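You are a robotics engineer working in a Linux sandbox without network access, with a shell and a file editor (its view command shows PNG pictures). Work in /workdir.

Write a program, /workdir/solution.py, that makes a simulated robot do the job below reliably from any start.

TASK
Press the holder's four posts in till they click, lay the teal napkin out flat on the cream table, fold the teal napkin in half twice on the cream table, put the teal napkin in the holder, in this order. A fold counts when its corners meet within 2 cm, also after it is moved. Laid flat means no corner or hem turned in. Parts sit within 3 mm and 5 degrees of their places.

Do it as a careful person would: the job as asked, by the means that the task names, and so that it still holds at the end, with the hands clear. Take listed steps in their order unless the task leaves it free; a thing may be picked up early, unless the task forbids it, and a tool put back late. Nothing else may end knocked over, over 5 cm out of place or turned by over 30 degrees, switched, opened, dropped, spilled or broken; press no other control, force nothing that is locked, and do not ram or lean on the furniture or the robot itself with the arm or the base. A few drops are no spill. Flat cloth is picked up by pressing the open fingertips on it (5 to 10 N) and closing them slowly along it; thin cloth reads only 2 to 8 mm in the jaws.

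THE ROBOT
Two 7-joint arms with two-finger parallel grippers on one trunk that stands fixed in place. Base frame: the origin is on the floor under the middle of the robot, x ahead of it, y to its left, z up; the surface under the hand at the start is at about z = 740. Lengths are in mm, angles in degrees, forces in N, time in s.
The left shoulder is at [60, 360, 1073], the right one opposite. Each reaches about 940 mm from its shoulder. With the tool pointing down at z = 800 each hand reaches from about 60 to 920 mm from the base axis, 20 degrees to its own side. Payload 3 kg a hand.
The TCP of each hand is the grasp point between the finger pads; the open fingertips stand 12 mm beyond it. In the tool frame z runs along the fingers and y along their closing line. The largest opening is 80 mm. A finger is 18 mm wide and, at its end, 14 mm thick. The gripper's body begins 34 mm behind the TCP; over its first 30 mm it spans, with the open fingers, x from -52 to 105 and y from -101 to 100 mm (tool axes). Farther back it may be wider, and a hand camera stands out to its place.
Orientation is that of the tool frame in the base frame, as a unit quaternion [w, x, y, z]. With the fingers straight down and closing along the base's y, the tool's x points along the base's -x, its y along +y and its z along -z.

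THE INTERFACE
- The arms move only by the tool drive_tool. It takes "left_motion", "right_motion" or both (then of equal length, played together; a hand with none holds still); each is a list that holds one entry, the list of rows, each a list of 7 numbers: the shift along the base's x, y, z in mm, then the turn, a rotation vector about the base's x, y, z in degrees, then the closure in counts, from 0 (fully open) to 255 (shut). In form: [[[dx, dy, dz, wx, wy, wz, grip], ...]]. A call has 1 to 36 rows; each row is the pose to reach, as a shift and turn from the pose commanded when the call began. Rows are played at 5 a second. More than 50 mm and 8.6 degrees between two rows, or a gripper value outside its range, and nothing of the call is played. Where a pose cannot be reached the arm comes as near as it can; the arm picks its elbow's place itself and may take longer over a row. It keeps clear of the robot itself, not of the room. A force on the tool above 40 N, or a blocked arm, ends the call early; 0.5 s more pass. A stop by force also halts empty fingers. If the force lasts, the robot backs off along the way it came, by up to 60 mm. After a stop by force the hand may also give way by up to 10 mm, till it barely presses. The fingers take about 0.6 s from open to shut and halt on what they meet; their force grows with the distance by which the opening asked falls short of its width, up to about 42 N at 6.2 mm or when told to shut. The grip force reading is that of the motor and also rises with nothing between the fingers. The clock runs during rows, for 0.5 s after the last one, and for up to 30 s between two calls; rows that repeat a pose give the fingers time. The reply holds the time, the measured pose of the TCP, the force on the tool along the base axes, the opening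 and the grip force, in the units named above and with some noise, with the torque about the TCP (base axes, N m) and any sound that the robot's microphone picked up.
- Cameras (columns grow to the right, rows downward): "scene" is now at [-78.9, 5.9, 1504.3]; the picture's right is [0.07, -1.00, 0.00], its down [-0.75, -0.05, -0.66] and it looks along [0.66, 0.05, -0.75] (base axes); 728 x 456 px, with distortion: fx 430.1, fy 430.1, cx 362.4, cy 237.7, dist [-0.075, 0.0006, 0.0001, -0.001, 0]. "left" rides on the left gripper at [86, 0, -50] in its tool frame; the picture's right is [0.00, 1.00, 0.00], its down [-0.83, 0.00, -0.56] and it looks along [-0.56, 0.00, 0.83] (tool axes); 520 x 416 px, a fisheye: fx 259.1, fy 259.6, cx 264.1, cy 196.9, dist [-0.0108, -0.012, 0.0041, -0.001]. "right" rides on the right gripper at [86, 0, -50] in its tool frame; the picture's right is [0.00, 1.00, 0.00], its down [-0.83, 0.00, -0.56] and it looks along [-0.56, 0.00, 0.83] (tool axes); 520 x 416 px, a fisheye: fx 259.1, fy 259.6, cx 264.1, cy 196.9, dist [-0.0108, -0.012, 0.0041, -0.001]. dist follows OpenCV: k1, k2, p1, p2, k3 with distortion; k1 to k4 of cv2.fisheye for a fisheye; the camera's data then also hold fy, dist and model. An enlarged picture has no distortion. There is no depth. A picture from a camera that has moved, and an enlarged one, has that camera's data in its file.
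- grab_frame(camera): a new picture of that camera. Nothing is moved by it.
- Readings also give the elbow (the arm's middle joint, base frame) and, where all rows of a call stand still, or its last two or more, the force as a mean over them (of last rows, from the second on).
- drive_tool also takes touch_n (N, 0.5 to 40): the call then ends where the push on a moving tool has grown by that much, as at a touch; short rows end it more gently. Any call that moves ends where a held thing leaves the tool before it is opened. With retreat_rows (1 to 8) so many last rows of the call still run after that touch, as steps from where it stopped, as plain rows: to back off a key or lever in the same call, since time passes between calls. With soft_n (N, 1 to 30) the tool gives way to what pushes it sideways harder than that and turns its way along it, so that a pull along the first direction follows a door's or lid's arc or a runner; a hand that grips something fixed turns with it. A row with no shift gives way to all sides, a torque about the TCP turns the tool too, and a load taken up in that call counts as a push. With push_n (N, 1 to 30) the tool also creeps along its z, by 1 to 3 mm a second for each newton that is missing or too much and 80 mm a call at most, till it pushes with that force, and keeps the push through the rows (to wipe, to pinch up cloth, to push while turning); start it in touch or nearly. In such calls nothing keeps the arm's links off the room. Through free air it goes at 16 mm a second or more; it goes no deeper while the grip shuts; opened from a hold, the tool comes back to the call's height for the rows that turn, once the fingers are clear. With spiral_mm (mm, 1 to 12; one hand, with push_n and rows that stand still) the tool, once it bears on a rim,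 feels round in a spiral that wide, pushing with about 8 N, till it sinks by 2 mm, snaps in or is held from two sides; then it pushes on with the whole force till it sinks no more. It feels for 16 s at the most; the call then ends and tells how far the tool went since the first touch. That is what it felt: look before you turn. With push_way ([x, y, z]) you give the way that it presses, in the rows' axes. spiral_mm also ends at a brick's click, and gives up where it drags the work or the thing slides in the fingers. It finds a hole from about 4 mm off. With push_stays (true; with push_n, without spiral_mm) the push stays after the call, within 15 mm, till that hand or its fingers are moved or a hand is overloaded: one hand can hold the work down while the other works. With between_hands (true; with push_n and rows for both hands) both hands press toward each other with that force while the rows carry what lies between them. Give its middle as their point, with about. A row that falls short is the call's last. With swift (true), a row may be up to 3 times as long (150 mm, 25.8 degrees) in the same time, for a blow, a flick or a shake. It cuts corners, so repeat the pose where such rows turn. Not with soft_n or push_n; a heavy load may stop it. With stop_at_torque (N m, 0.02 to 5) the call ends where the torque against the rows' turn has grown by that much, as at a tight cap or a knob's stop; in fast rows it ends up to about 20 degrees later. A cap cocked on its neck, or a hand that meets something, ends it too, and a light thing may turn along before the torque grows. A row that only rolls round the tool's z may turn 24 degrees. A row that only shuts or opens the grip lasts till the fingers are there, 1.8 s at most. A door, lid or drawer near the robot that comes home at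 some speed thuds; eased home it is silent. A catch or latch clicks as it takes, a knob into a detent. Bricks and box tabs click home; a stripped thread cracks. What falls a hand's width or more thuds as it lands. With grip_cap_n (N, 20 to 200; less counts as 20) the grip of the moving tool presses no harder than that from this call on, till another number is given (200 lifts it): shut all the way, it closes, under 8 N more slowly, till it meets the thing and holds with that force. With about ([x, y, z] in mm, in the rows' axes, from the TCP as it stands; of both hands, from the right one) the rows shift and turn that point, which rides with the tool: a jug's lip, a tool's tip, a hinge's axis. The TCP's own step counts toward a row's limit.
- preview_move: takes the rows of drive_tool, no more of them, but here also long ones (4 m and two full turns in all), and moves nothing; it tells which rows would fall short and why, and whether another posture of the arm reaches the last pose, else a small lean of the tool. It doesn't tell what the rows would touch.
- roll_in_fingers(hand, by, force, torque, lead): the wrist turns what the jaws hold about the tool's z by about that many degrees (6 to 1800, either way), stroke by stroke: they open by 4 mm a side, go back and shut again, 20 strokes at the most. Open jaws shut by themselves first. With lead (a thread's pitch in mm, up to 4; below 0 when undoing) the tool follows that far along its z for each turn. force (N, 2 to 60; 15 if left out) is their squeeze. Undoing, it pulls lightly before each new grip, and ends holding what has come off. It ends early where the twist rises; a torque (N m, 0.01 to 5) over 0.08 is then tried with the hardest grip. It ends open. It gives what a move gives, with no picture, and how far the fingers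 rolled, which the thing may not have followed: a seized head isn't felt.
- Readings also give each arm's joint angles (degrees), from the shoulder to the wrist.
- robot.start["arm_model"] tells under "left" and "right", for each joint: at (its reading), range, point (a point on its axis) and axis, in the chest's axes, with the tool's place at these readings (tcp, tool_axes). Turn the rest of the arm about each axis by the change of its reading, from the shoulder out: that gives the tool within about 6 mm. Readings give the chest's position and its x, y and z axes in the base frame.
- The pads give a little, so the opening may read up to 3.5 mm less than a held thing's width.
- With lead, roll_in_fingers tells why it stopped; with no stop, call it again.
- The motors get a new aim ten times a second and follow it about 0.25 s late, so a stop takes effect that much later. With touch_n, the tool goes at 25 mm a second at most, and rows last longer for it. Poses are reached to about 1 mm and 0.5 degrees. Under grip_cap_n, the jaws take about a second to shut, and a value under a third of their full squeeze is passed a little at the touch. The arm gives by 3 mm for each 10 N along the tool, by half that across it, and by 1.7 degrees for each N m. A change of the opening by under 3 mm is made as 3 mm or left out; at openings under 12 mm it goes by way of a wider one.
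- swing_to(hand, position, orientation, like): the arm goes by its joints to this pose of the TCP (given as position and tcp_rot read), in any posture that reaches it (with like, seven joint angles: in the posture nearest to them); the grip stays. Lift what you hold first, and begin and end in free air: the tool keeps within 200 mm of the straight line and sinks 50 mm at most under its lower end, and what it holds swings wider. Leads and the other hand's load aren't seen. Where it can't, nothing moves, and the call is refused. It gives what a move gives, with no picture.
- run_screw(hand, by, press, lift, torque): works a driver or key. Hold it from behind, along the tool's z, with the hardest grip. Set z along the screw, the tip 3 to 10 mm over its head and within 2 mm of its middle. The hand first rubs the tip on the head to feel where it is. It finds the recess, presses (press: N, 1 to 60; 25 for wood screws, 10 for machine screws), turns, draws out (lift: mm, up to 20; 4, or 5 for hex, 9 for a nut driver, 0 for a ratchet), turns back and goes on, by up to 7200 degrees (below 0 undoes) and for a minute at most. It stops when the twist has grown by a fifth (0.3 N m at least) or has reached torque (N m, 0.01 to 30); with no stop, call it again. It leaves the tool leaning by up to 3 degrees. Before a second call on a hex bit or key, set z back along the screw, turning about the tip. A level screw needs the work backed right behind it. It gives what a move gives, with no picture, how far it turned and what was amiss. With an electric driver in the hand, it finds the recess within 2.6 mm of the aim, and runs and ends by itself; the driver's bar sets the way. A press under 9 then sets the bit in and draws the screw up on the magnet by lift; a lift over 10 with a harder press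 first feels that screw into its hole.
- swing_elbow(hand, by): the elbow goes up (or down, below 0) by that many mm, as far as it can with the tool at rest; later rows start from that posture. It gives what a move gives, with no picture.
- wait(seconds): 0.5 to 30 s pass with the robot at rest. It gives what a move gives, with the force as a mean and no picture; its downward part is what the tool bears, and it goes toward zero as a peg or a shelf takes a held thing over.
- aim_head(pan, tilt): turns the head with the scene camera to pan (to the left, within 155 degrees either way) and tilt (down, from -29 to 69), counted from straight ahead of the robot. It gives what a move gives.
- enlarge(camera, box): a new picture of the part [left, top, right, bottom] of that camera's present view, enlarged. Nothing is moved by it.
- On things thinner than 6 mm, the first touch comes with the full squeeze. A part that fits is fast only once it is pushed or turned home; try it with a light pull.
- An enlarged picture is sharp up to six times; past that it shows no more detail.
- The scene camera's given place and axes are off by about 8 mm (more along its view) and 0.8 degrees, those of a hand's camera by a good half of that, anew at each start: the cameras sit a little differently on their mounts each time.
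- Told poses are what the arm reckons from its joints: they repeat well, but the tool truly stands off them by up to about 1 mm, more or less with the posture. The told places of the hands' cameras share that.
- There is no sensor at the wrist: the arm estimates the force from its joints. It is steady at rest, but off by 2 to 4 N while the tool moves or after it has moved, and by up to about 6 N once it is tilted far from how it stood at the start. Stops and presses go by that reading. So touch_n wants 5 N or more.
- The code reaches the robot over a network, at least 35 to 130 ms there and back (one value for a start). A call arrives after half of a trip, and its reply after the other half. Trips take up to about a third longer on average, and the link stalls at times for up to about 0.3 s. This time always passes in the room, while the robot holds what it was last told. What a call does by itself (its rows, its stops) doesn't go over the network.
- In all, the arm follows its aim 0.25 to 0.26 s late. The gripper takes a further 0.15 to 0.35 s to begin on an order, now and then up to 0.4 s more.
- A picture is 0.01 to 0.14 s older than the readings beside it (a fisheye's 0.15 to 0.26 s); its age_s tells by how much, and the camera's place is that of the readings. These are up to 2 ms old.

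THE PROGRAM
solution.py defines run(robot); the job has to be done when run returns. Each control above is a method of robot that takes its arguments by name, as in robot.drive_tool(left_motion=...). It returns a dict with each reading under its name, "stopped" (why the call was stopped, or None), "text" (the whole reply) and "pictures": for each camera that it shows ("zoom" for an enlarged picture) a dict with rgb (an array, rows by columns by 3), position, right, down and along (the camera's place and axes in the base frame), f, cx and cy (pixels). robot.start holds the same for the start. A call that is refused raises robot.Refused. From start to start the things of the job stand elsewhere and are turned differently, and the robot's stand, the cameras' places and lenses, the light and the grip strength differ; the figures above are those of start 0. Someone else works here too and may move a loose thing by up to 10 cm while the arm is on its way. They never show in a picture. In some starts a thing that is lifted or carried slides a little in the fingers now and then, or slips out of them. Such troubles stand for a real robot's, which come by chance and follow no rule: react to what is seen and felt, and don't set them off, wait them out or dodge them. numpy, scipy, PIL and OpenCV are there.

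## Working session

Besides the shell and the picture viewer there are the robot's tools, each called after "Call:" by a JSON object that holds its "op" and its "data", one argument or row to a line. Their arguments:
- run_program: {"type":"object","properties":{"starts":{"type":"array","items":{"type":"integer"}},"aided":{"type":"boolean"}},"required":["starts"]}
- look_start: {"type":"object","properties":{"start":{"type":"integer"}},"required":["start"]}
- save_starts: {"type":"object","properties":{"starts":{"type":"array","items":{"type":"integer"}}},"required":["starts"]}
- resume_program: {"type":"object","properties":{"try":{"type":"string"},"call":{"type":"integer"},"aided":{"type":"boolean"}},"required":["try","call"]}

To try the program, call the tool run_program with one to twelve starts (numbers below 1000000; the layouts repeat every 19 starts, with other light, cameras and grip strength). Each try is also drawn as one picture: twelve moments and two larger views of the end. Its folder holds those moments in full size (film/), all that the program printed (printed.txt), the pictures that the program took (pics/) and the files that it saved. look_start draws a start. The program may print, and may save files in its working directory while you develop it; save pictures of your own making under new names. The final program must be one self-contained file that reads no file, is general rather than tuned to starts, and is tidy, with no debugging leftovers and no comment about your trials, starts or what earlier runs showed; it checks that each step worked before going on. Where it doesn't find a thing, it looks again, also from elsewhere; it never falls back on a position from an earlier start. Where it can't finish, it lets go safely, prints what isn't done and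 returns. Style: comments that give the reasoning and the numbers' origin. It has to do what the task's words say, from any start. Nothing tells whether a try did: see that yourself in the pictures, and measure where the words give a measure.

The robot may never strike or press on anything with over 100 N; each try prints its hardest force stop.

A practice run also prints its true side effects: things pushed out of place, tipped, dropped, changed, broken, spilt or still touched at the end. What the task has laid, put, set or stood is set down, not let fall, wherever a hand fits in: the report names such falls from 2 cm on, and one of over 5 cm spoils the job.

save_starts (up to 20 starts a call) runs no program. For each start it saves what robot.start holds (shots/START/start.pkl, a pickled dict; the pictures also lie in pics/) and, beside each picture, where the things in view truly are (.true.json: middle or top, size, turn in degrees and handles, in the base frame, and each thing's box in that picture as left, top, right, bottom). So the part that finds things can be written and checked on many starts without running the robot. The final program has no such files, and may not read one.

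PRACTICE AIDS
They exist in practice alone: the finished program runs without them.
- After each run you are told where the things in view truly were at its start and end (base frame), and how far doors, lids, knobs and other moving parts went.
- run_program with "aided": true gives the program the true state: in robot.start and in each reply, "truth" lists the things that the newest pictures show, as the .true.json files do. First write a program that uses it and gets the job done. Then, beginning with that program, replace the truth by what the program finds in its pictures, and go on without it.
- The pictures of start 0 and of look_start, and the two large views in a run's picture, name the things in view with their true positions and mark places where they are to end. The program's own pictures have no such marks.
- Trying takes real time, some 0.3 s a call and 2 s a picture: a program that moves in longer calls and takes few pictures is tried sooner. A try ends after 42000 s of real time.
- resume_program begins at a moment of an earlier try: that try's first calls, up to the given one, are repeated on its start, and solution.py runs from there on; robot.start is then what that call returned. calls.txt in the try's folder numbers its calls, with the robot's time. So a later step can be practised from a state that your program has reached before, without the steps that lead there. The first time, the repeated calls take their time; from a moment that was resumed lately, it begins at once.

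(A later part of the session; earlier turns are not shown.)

View /workdir/v/a.png

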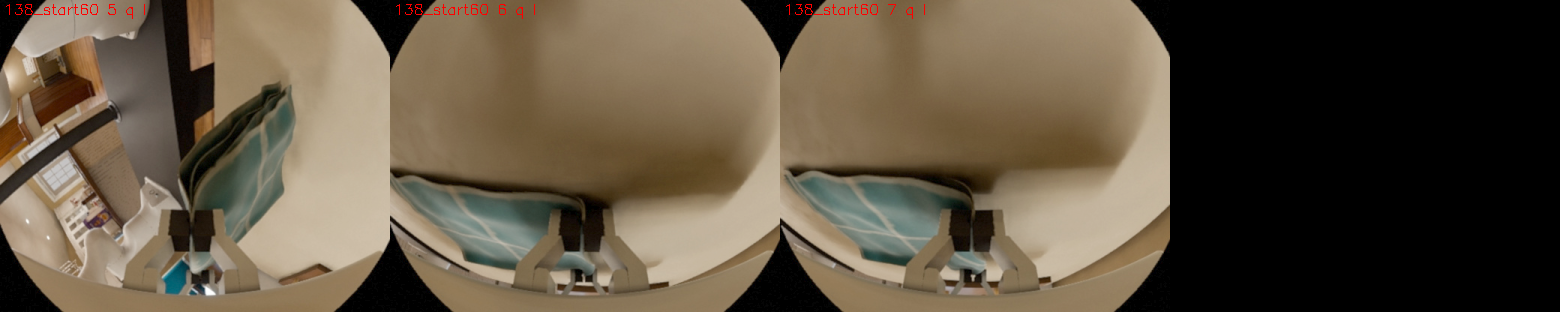

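```bash
cd /workdir; python3 - <<'E'
p='src/g_napkin.py'; s=open(p).read()
import re
s=re.sub(r"DOUBLED_LAY = .*","DOUBLED_LAY = ((235, 200, -40), (235, 170, -40), (135, 110, -40), (65, 48, -40), (40, 27, -29), (20, 12, -18), (0, 10, -6))",s)
s=re.sub(r"LOADING = .*","LOADING = ((-70, 245, -40), (-84, 170, -40), (14, 110, -40), (48, 48, -40), (62, 27, -29), (72, 12, -18), (80, 10, -6))",s)
s=s.replace("hands.fling(lay(hold)[1:4]) and hands.carry(lay(hold)[4:], 70)","hands.carry(lay(hold)[1:], 90)")
s=s.replace("[WORK_X - 70, outline","[max(WORK_X - 130, self.near + 125), outline")
open(p,'w').write(s)
E
sed -i 's/  def sight(o,pin,poses): .*/  def sight(o,pin,poses): res.append([round(w["left"].lean[0]) for w in R[0](m.Hold(poses))][-6:-2]); return None\n  R=[0]; plan=H.plan\n  def pl(p,route): R[0]=route; return plan(p,route)\n  H.plan=pl/; s/range(6)/range(4)/' /tmp/t8.py; python3 /tmp/t8.py
```

```text
0 375 148 [[-40, -40, -32, -21], [-40, -40, -32, -21], ('FAIL', array([590.2, 151.3,  -4.6]), array([ 573.4, -141.2,    6.6])), ('FAIL', array([589.7, 158.7,   0.4]), array([ 595.4, -112.6,    5.1])), ('FAIL', array([580. , 160.7,  -4.7]), array([ 590.5, -103.7,    5.8])), ('FAIL', array([588.7, 151.8,  -0.8]), array([ 573.7, -146.9,   -6. ]))]
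1 327 99 [[-40, -40, -32, -21], [-40, -40, -32, -21], ('FAIL', array([590.7, 157.4,   1.2]), array([ 582.2, -140.7,    7.7])), ('FAIL', array([591. , 157.4,   1.9]), array([ 582.3, -111.5,   -5.8])), ('FAIL', array([591.5, 155.4,  -1.9]), array([ 584.7, -113.4,    6.9])), ('FAIL', array([585.7, 156.1,  -1.8]), array([ 587.3, -112.9,   -2.6]))]
2 223 136 [[-40, -40, -32, -21], [-32, -32, -32, -21], ('FAIL', array([586.3, 161.2,  -2.7]), array([ 588. , -134.2,    5.3])), ('FAIL', array([592.6, 150.8,   3.8]), array([ 574.4, -143. ,   -2.6])), ('FAIL', array([582.4, 154.2,   3. ]), array([ 578.5, -112.9,   -1.5])), ('FAIL', array([583.2, 148.5,   0.8]), array([ 580.2, -150.2,    2.8]))]
3 275 125 [[-40, -40, -32, -21], [-40, -40, -32, -21], ('FAIL', array([583.2, 162.1,  -1.3]), array([ 575.5, -107.7,    6.8])), ('FAIL', array([587. , 162.3,  -0. ]), array([ 583.2, -109.7,    1.9])), ('FAIL', array([595.9, 162.2,  -0.4]), array([ 591.2, -137.1,    0.5])), ('FAIL', array([592.6, 153.6,   2.3]), array([ 590.1, -142.5,    6.9]))]
5 275 74 [[-40, -40, -32, -21], [-40, -40, -32, -21], ('FAIL', array([581.8, 158.7,   4.3]), array([ 596.2, -106.4,    5.8])), ('FAIL', array([595.7, 162.3,  -3.5]), array([ 596.3, -131.9,    6.2])), ('FAIL', array([593.2, 154.7,  -2.7]), array([ 592.2, -140.9,   -3.7])), ('FAIL', array([588.6, 154.1,   4.3]), array([ 574. , -110.9,    3.7]))]
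7 223 193 [[-32, -32, -32, -21], [-40, -40, -32, -21], ('FAIL', array([589.8, 147.5,   2.2]), array([ 573.4, -148.9,    0.2])), ('FAIL', array([594.9, 148.1,   3.4]), array([ 574.6, -118.3,   -2.5])), ('FAIL', array([586.9, 162.5,   0.6]), array([ 579.2, -136.5,    6.2])), ('FAIL', array([583.6, 149. ,  -2.1]), array([ 587.1, -147.5,    0.9]))]
8 327 80 [[-40, -40, -32, -21], [-40, -40, -32, -21], ('FAIL', array([593. , 156. ,  -2.1]), array([ 582.9, -140.5,    2. ])), ('FAIL', array([595.3, 152.9,   0.5]), array([ 587.3, -118.2,    5.6])), ('FAIL', array([582.3, 153.5,   4.1]), array([ 574. , -111.8,   -1.4])), ('FAIL', array([593.3, 147.2,  -1.3]), array([ 574.9, -122.6,    2.4]))]
13 427 73 [[-40, -40, -32, -21], [-40, -40, -32, -21], ('FAIL', array([584.4, 158.2,   4.4]), array([ 576. , -134.5,   -7. ])), ('FAIL', array([586.1, 153.9,  -0.1]), array([ 596.4, -117.9,    4.4])), ('FAIL', array([584.9, 151.3,   3.6]), array([ 594.2, -142.7,   -2.5])), ('FAIL', array([595.9, 152.1,  -3.2]), array([ 594.1, -114.7,    5. ]))]
15 223 83 [[-40, -40, -32, -21], [-32, -32, -32, -21], ('FAIL', array([590.7, 162.3,   4.3]), array([ 591. , -102.7,   -4. ])), ('FAIL', array([582.3, 157.7,   2.1]), array([ 577. , -110.7,   -1.7])), ('FAIL', array([594.6, 156. ,   0.8]), array([ 577.7, -114.7,    0.4])), ('FAIL', array([581.4, 162.7,   0.7]), array([ 573.2, -108.1,    4.4]))]
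16 223 100 [[-40, -40, -32, -21], [-32, -32, -32, -21], ('FAIL', array([595.7, 156.4,  -1.8]), array([ 577.5, -140.6,   -4.9])), ('FAIL', array([589.2, 156.6,   4.6]), array([ 574.7, -107.8,   -0. ])), ('FAIL', array([591.9, 149.8,  -1.1]), array([ 574.5, -120.3,   -6.6])), ('FAIL', array([586.3, 161. ,  -0.3]), array([ 594.9, -110.6,    4.3]))]
17 427 79 [[-40, -40, -32, -21], [-40, -40, -32, -21], ('FAIL', array([594.6, 149. ,  -4.3]), array([ 574.7, -144. ,    2.1])), ('FAIL', array([587.9, 149.6,   1.7]), array([ 580.6, -119.5,    3.4])), ('FAIL', array([587.4, 155.1,   2.9]), array([ 575.2, -140.1,   -4.8])), ('FAIL', array([592.9, 154.8,   4.9]), array([ 577.4, -109.2,    7.4]))]
11 427 78 [[-40, -40, -32, -21], [-40, -40, -32, -21], ('FAIL', array([592.8, 154.7,   3.1]), array([ 587.5, -112.1,    6.6])), ('FAIL', array([581. , 160.4,  -1.2]), array([ 580.8, -109.7,    7.9])), ('FAIL', array([592.5, 154.8,  -0.8]), array([ 594.1, -115.9,    3.3])), ('FAIL', array([592.6, 159.8,  -1.8]), array([ 592.1, -137.2,   -4.4]))]
18 427 97 [[-40, -40, -32, -21], [-40, -40, -32, -21], ('FAIL', array([585.8, 153.7,   0.4]), array([ 575.7, -117.6,   -8. ])), ('FAIL', array([591.9, 160.6,  -3.6]), array([ 589.9, -133.4,    5.1])), ('FAIL', array([595.7, 160.5,  -0.8]), array([ 596.5, -110.2,    0.1])), ('FAIL', array([592.1, 161.6,  -0.2]), array([ 593.7, -110. ,    3.2]))]
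```

```bash
cd /workdir; cat > /tmp/t9.py <<'E'
import sys; sys.path.insert(0,'/tmp')
from off import *
np=m.np
r=room_for('133_start60'); n=m.Napkin(r); H=n.hands
poses={'left':m.tilted([650,230,753],-90,9),'right':m.tilted([650,82,753],90,9)}; hold=m.Hold(poses)
for hx in (520,552,585):
  r.holder=holder=np.array([hx,-135.,0]); angle=0
  way=[hold.poses(holder[:2] + s * m.heading(angle), m.HOLDER_Z + m.TIP + z, angle, lean) for s, z, lean in m.LOADING]
  print(hx,[None if not w else (round(w['left'].lean[0]),H.passable([w]),round(min(r.leeway(p,0) for p in w.values()))) for w in way])
E
python3 /tmp/t9.py
```

```text
520 [(-40, True, 160), (-40, True, 84), (-40, True, 46), (-40, True, 22), (-29, True, 26), (-18, True, 20), (-6, False, 3)]
552 [(-40, True, 160), (-40, True, 84), (-40, True, 46), (-32, True, 31), (-29, True, 26), (-18, True, 20), (-6, False, 3)]
585 [(-40, True, 160), (-40, True, 84), (-32, True, 58), (-24, True, 35), (-21, True, 30), (-18, True, 20), (-6, False, 3)]
```

```bash
cd /workdir; python3 - <<'E'
p='src/g_napkin.py'; s=open(p).read()
s=s.replace("(72, 12, -18), (80, 10, -6))","(72, 13, -18), (80, 13, -12))")
s=s.replace("np.array([WORK_X, min(160.0, self.room.lane + 90)])","np.array([620.0, min(160.0, self.room.lane + 90)])").replace("max(WORK_X - 130, self.near + 125)","max(535.0, self.near + 125)")
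s=s.replace("WORK_X = 655.0          # so far out both wrists are still well bent\n","").replace("min(WORK_X, ","min(655.0, ").replace("Where the first fold is made, clear of the far wall and the parked holder.","Where the first fold is made: at 655 mm both wrists are well bent, if the far wall leaves room.")
open(p,'w').write(s)
E
sed -i 's/655-67+rng/620-67+rng/; s/585+rng.uniform/max(535,n.near+125)+rng.uniform/' /tmp/t8.py; python3 /tmp/t8.py | cut -c1-200 | tail -6; python3 /tmp/flow.py 121 | cut -c1-700
```

```text
13 427 73 [[-40, -40, -40, -29], [-40, -40, -40, -29], [-41, -41, -25, -22], [-39, -39, -31, -28], [-40, -32, -24, -21], [-39, -39, -39, -28]]
15 223 83 [[-40, -40, -40, -29], [-32, -32, -32, -29], [-41, -41, -33, -30], [-40, -40, -40, -29], [-40, -40, -40, -29], [-39, -39, -39, -28]]
16 223 100 [[-40, -40, -40, -29], [-32, -32, -32, -29], [-41, -41, -33, -30], [-40, -40, -40, -29], [-41, -41, -33, -30], [-39, -39, -39, -28]]
17 427 79 [[-40, -40, -40, -29], [-40, -40, -40, -29], [-40, -40, -32, -29], [-39, -39, -39, -28], [-41, -41, -33, -22], [-39, -39, -39, -28]]
11 427 78 [[-40, -40, -40, -29], [-40, -40, -40, -29], [-39, -39, -39, -28], [-38, -38, -38, -27], [-39, -39, -31, -28], [-41, -33, -25, -22]]
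18 427 97 [[-40, -40, -40, -29], [-40, -40, -40, -29], [-41, -41, -33, -30], [-39, -39, -39, -28], [-40, -40, -32, -29], [-39, -39, -39, -28]]
39 P368 1 2 H+ 2 H+ sc tu sc FLAT814 F1=9 (m17) F2=374 F2=376 F2=30 (m17) L=50 EDGE? L=50 t 1267
53 ! P638 1 2 2+ sc 2+ H FLAT1033 F1=42 (m37) H+ 2+ 2 H+ t 1261
57 P298 2+ 2 H+ FLAT594 F1=7 (m17) F2=41 (m16) L=43 L=43 EDGE? L=42 t 989
59 P268 1 2+ 2 2+ sc H tu sc H FLAT807 F1=8 (m9) F2=356 F2=32 (m26) 1 1 2+ 2 2+ LOST 1 t 1278
60 P229 1 2+ 2 tu sc H FLAT586 F1=5 (m8) F2=366 F2=364 F2=372 (m330) 2+ H FLAT961 F1=7 (m6) F2=366 F2=368 F2=344 (m281) 2 H+ t 1278
61 P212 1 2+ 2 2+ 2 1 2 2+ sc H sc H sc H sc 2 tu sc H sc tu t 1281
63 P240 1 2 2 2+ H tu sc FLAT680 F1=12 (m22) H+ H sc H+ sc FLAT1054 F1=10 (m20) 2+ 2+ 2 2 t 1288
64 P196 2 2+ H STROKE? tu sc FLAT548 F1=9 (m9) F2=370 F2=370 F2=357 (m308) 1 2+ 2 2+ H STROKE? tu sc H+ sc H+ sc t 1275
66 P402 1 H+ H FLAT617 F1=4 (m16) F2=41 (m50) 1 2 2+ 2 H+ 2 H+ FLAT1139 F1=8 (m14) F2=41 (m27) 2+ t 1260
67 P258 1 2 2+ 2 tu sc H sc H+ sc H sc H tu sc FLAT1134 F1=9 (m15) F2=38 (m20) 1 t 1280
69 P236 1 2 2+ sc H sc H+ sc H sc H sc tu sc FLAT1036 F1=55 (m15) F2=367 F2=363 F2=352 (m318) H t 1297
71 P340 1 2 2+ 2 2+ 2 2+ 2 tu sc 2 H+ tu sc H FLAT1250 t 1250
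```

```bash
cd /workdir; for r in 61 67 69; do echo == $r; awk '/ move hem/{f=1} f' runs/121_start$r/log.txt | grep "^SEE\| move\|quarter\|  corner\|scrape\| turn\|FLAT" | sed 's/\[[-0-9. ]*\] \([0-9]* [0-9]* fill\)/\1/; s/area.*| open/o/; s/top.*z \[/z [/; s/{.*//; s/(array(\[[-0-9, ]*\]), np.float64(\([0-9.]*\)))/\1/; s/  corner \([lr]\)[a-z]* \[[-0-9 ]*\]/ \1/; s/  quarter/ q/' | awk '/^SEE/{printf "\n%s %s %s %s o%s |",$2,$3,$9,$7,$13; next} {printf "%s;",$0}' | cut -c1-210 | head -24; echo; done
```

```text
== 61
 move hem -1 ;
s0 #32 [0.42, 0.908 o0.88 | q 0 0.92; r 40.5 c0 out 12 z 1; q 1 0.68; q 2 0.42; q 3 0.51; scrape;
slid #36 [0.34, 0.911 o0.89 | q 3 0.54;
s0b #37 [0.34, 0.911 o0.89 | move hem -1 ;
s0 #42 [0.4, 0.897 o0.89 | q 0 0.92; r 39.5 c0 out 13 z 1; q 1 0.71; q 2 0.4; q 3 0.5; scrape;
slid #46 [0.21, 0.908 o0.9 | q 3 0.54;
s0b #47 [0.21, 0.907 o0.9 | move hem -1 ;
s0 #52 [0.1, 0.898 o0.89 | q 0 0.92; r 41.0 c0 out 11 z 1; q 1 0.71; q 2 0.1; q 3 0.53; scrape;
slid #56 [0.22, 0.894 o0.89 | q 3 0.53;
s0b #57 [0.22, 0.895 o0.89 | move tips -1 ;
s0 #60 [0.1, 0.853 o0.85 | q 1 0.81; r 43.5 c1 out -14 z 24; q 2 0.1; turn 1;
slid #64 [0.02, 0.854 o0.84 | scrape;
slid #67 [0.73, 0.938 o0.94 | q 3 0.83; l 29.5 c2 out 11 z 12;
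mended #69 [0.73, 0.938 o0.94 | move hem -1 ;
s0 #74 [0.38, 0.957 o0.96 | q 0 0.38; q 1 0.79; r 46.5 c0 out 11 z 1; q 2 0.83; l 46.5 c1 out -12 z 23; q 3 0.86; l 27.0 c2 out 9 z 7; scrape;
slid #80 [0.74, 0.952 o0.97 | q 0 0.87; r 35.5 c3 out 9 z 1; turn 1;

== 67
 move hem -1 ;
s0 #26 [0.57, 0.948 o0.9 | q 0 0.9; r 35.0 c3 out 9 z 1; q 1 0.86; r 32.0 c2 out 7 z 1; q 2 0.57; q 3 0.6; scrape;
slid #31 [0.56, 0.942 o0.9 | q 3 0.64;
s0b #32 [0.56, 0.942 o0.9 | move hem 1 ;
s0 #37 [0.36, 0.927 o0.91 | q 0 0.89; r 35.5 c3 out 9 z 1; q 1 0.36; q 2 0.67; q 3 0.64; scrape;
slid #41 [0.61, 0.94 o0.91 | q 3 0.65;
s0b #42 [0.61, 0.94 o0.91 | move hem -1 ;
s0 #47 [0.0, 0.937 o0.89 | q 0 0.87; r 35.0 c3 out 9 z 1; q 1 0.87; r 35.5 c2 out 6 z 1; q 2 0.0; q 3 0.59; scrape;
slid #52 [0.0, 0.943 o0.92 | q 3 0.65;
s0b #53 [0.0, 0.943 o0.92 | move hem -1 ;
s0 #58 [0.0, 0.924 o0.89 | q 0 0.89; r 37.0 c3 out 9 z 1; q 1 0.87; r 36.0 c2 out 6 z 1; q 2 0.0; q 3 0.93; l 32.5 c0 out -14 z 1; turn 1;
slid #64 [0.54, 0.956 o0.89 | scrape;
slid #67 [0.85, 0.967 o0.99 | q 3 0.9; l 36.0 c1 out 12 z 1;
mended #69 [0.85, 0.967 o0.99 |FLAT;
fold_first #86 [0.0, 0.913 o0.49 |
fold_second #98 [0.0, 0.894 o0.27 |
#100 197 0.0, cell oz |
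s0 #101 [0.0, 0.898 o0.27 | move tip -1 ;

== 69
 move hem -1 ;
s0 #18 [0.68, 0.95 o0.93 | q 0 0.91; r 34.0 c2 out 3 z 1; q 1 0.68; q 2 0.69; q 3 0.7; scrape;
slid #22 [0.67, 0.953 o0.95 | q 3 0.71; l 48.5 c1 out -24 z 1; l 46.0 c1 out -26 z 1;
s0b #25 [0.66, 0.954 o0.95 | move hem 1 ;
s0 #30 [0.65, 0.94 o0.96 | q 0 0.92; r 35.5 c2 out 2 z 1; q 1 0.68; q 2 0.83; l 43.0 c0 out 17 z 1; q 3 0.65; scrape;
slid #35 [0.44, 0.947 o0.96 | q 3 0.69;
s0b #36 [0.44, 0.948 o0.96 | move hem -1 ;
s0 #41 [0.68, 0.946 o0.94 | q 0 0.9; r 35.0 c2 out 4 z 1; q 1 0.8; r 37.0 c3 out 7 z 6; q 2 0.76; l 49.5 c0 out 22 z 1; q 3 0.68; scrape;
slid #47 [0.5, 0.947 o0.95 | q 3 0.69;
s0b #48 [0.5, 0.947 o0.95 | move hem -1 ;
s0 #53 [0.56, 0.936 o0.94 | q 0 0.88; r 38.5 c2 out 2 z 1; q 1 0.79; r 36.0 c3 out 8 z 5; q 2 0.56; q 3 0.62; scrape;
slid #58 [0.53, 0.97 o0.98 | q 3 0.88; l 42.5 c1 out 9 z 1; turn 1;
slid #62 [0.01, 0.942 o0.94 | scrape;
slid #65 [0.74, 0.965 o0.98 | q 3 0.92; l 45.5 c0 out 12 z 1;
mended #67 [0.74, 0.964 o0.98 |FLAT;
fold_first #84 [0.0, 0.915 o0.5 |
fold_second #92 [0.0, 0.917 o0.49 |
fold_second #100 [0.0, 0.908 o0.49 |
fold_second #108 [0.0, 0.909 o0.47 |
#110 351 0.46, cell oz |
s0 #111 [0.0, 0.91 o0.47 | move hem -1 ;
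```

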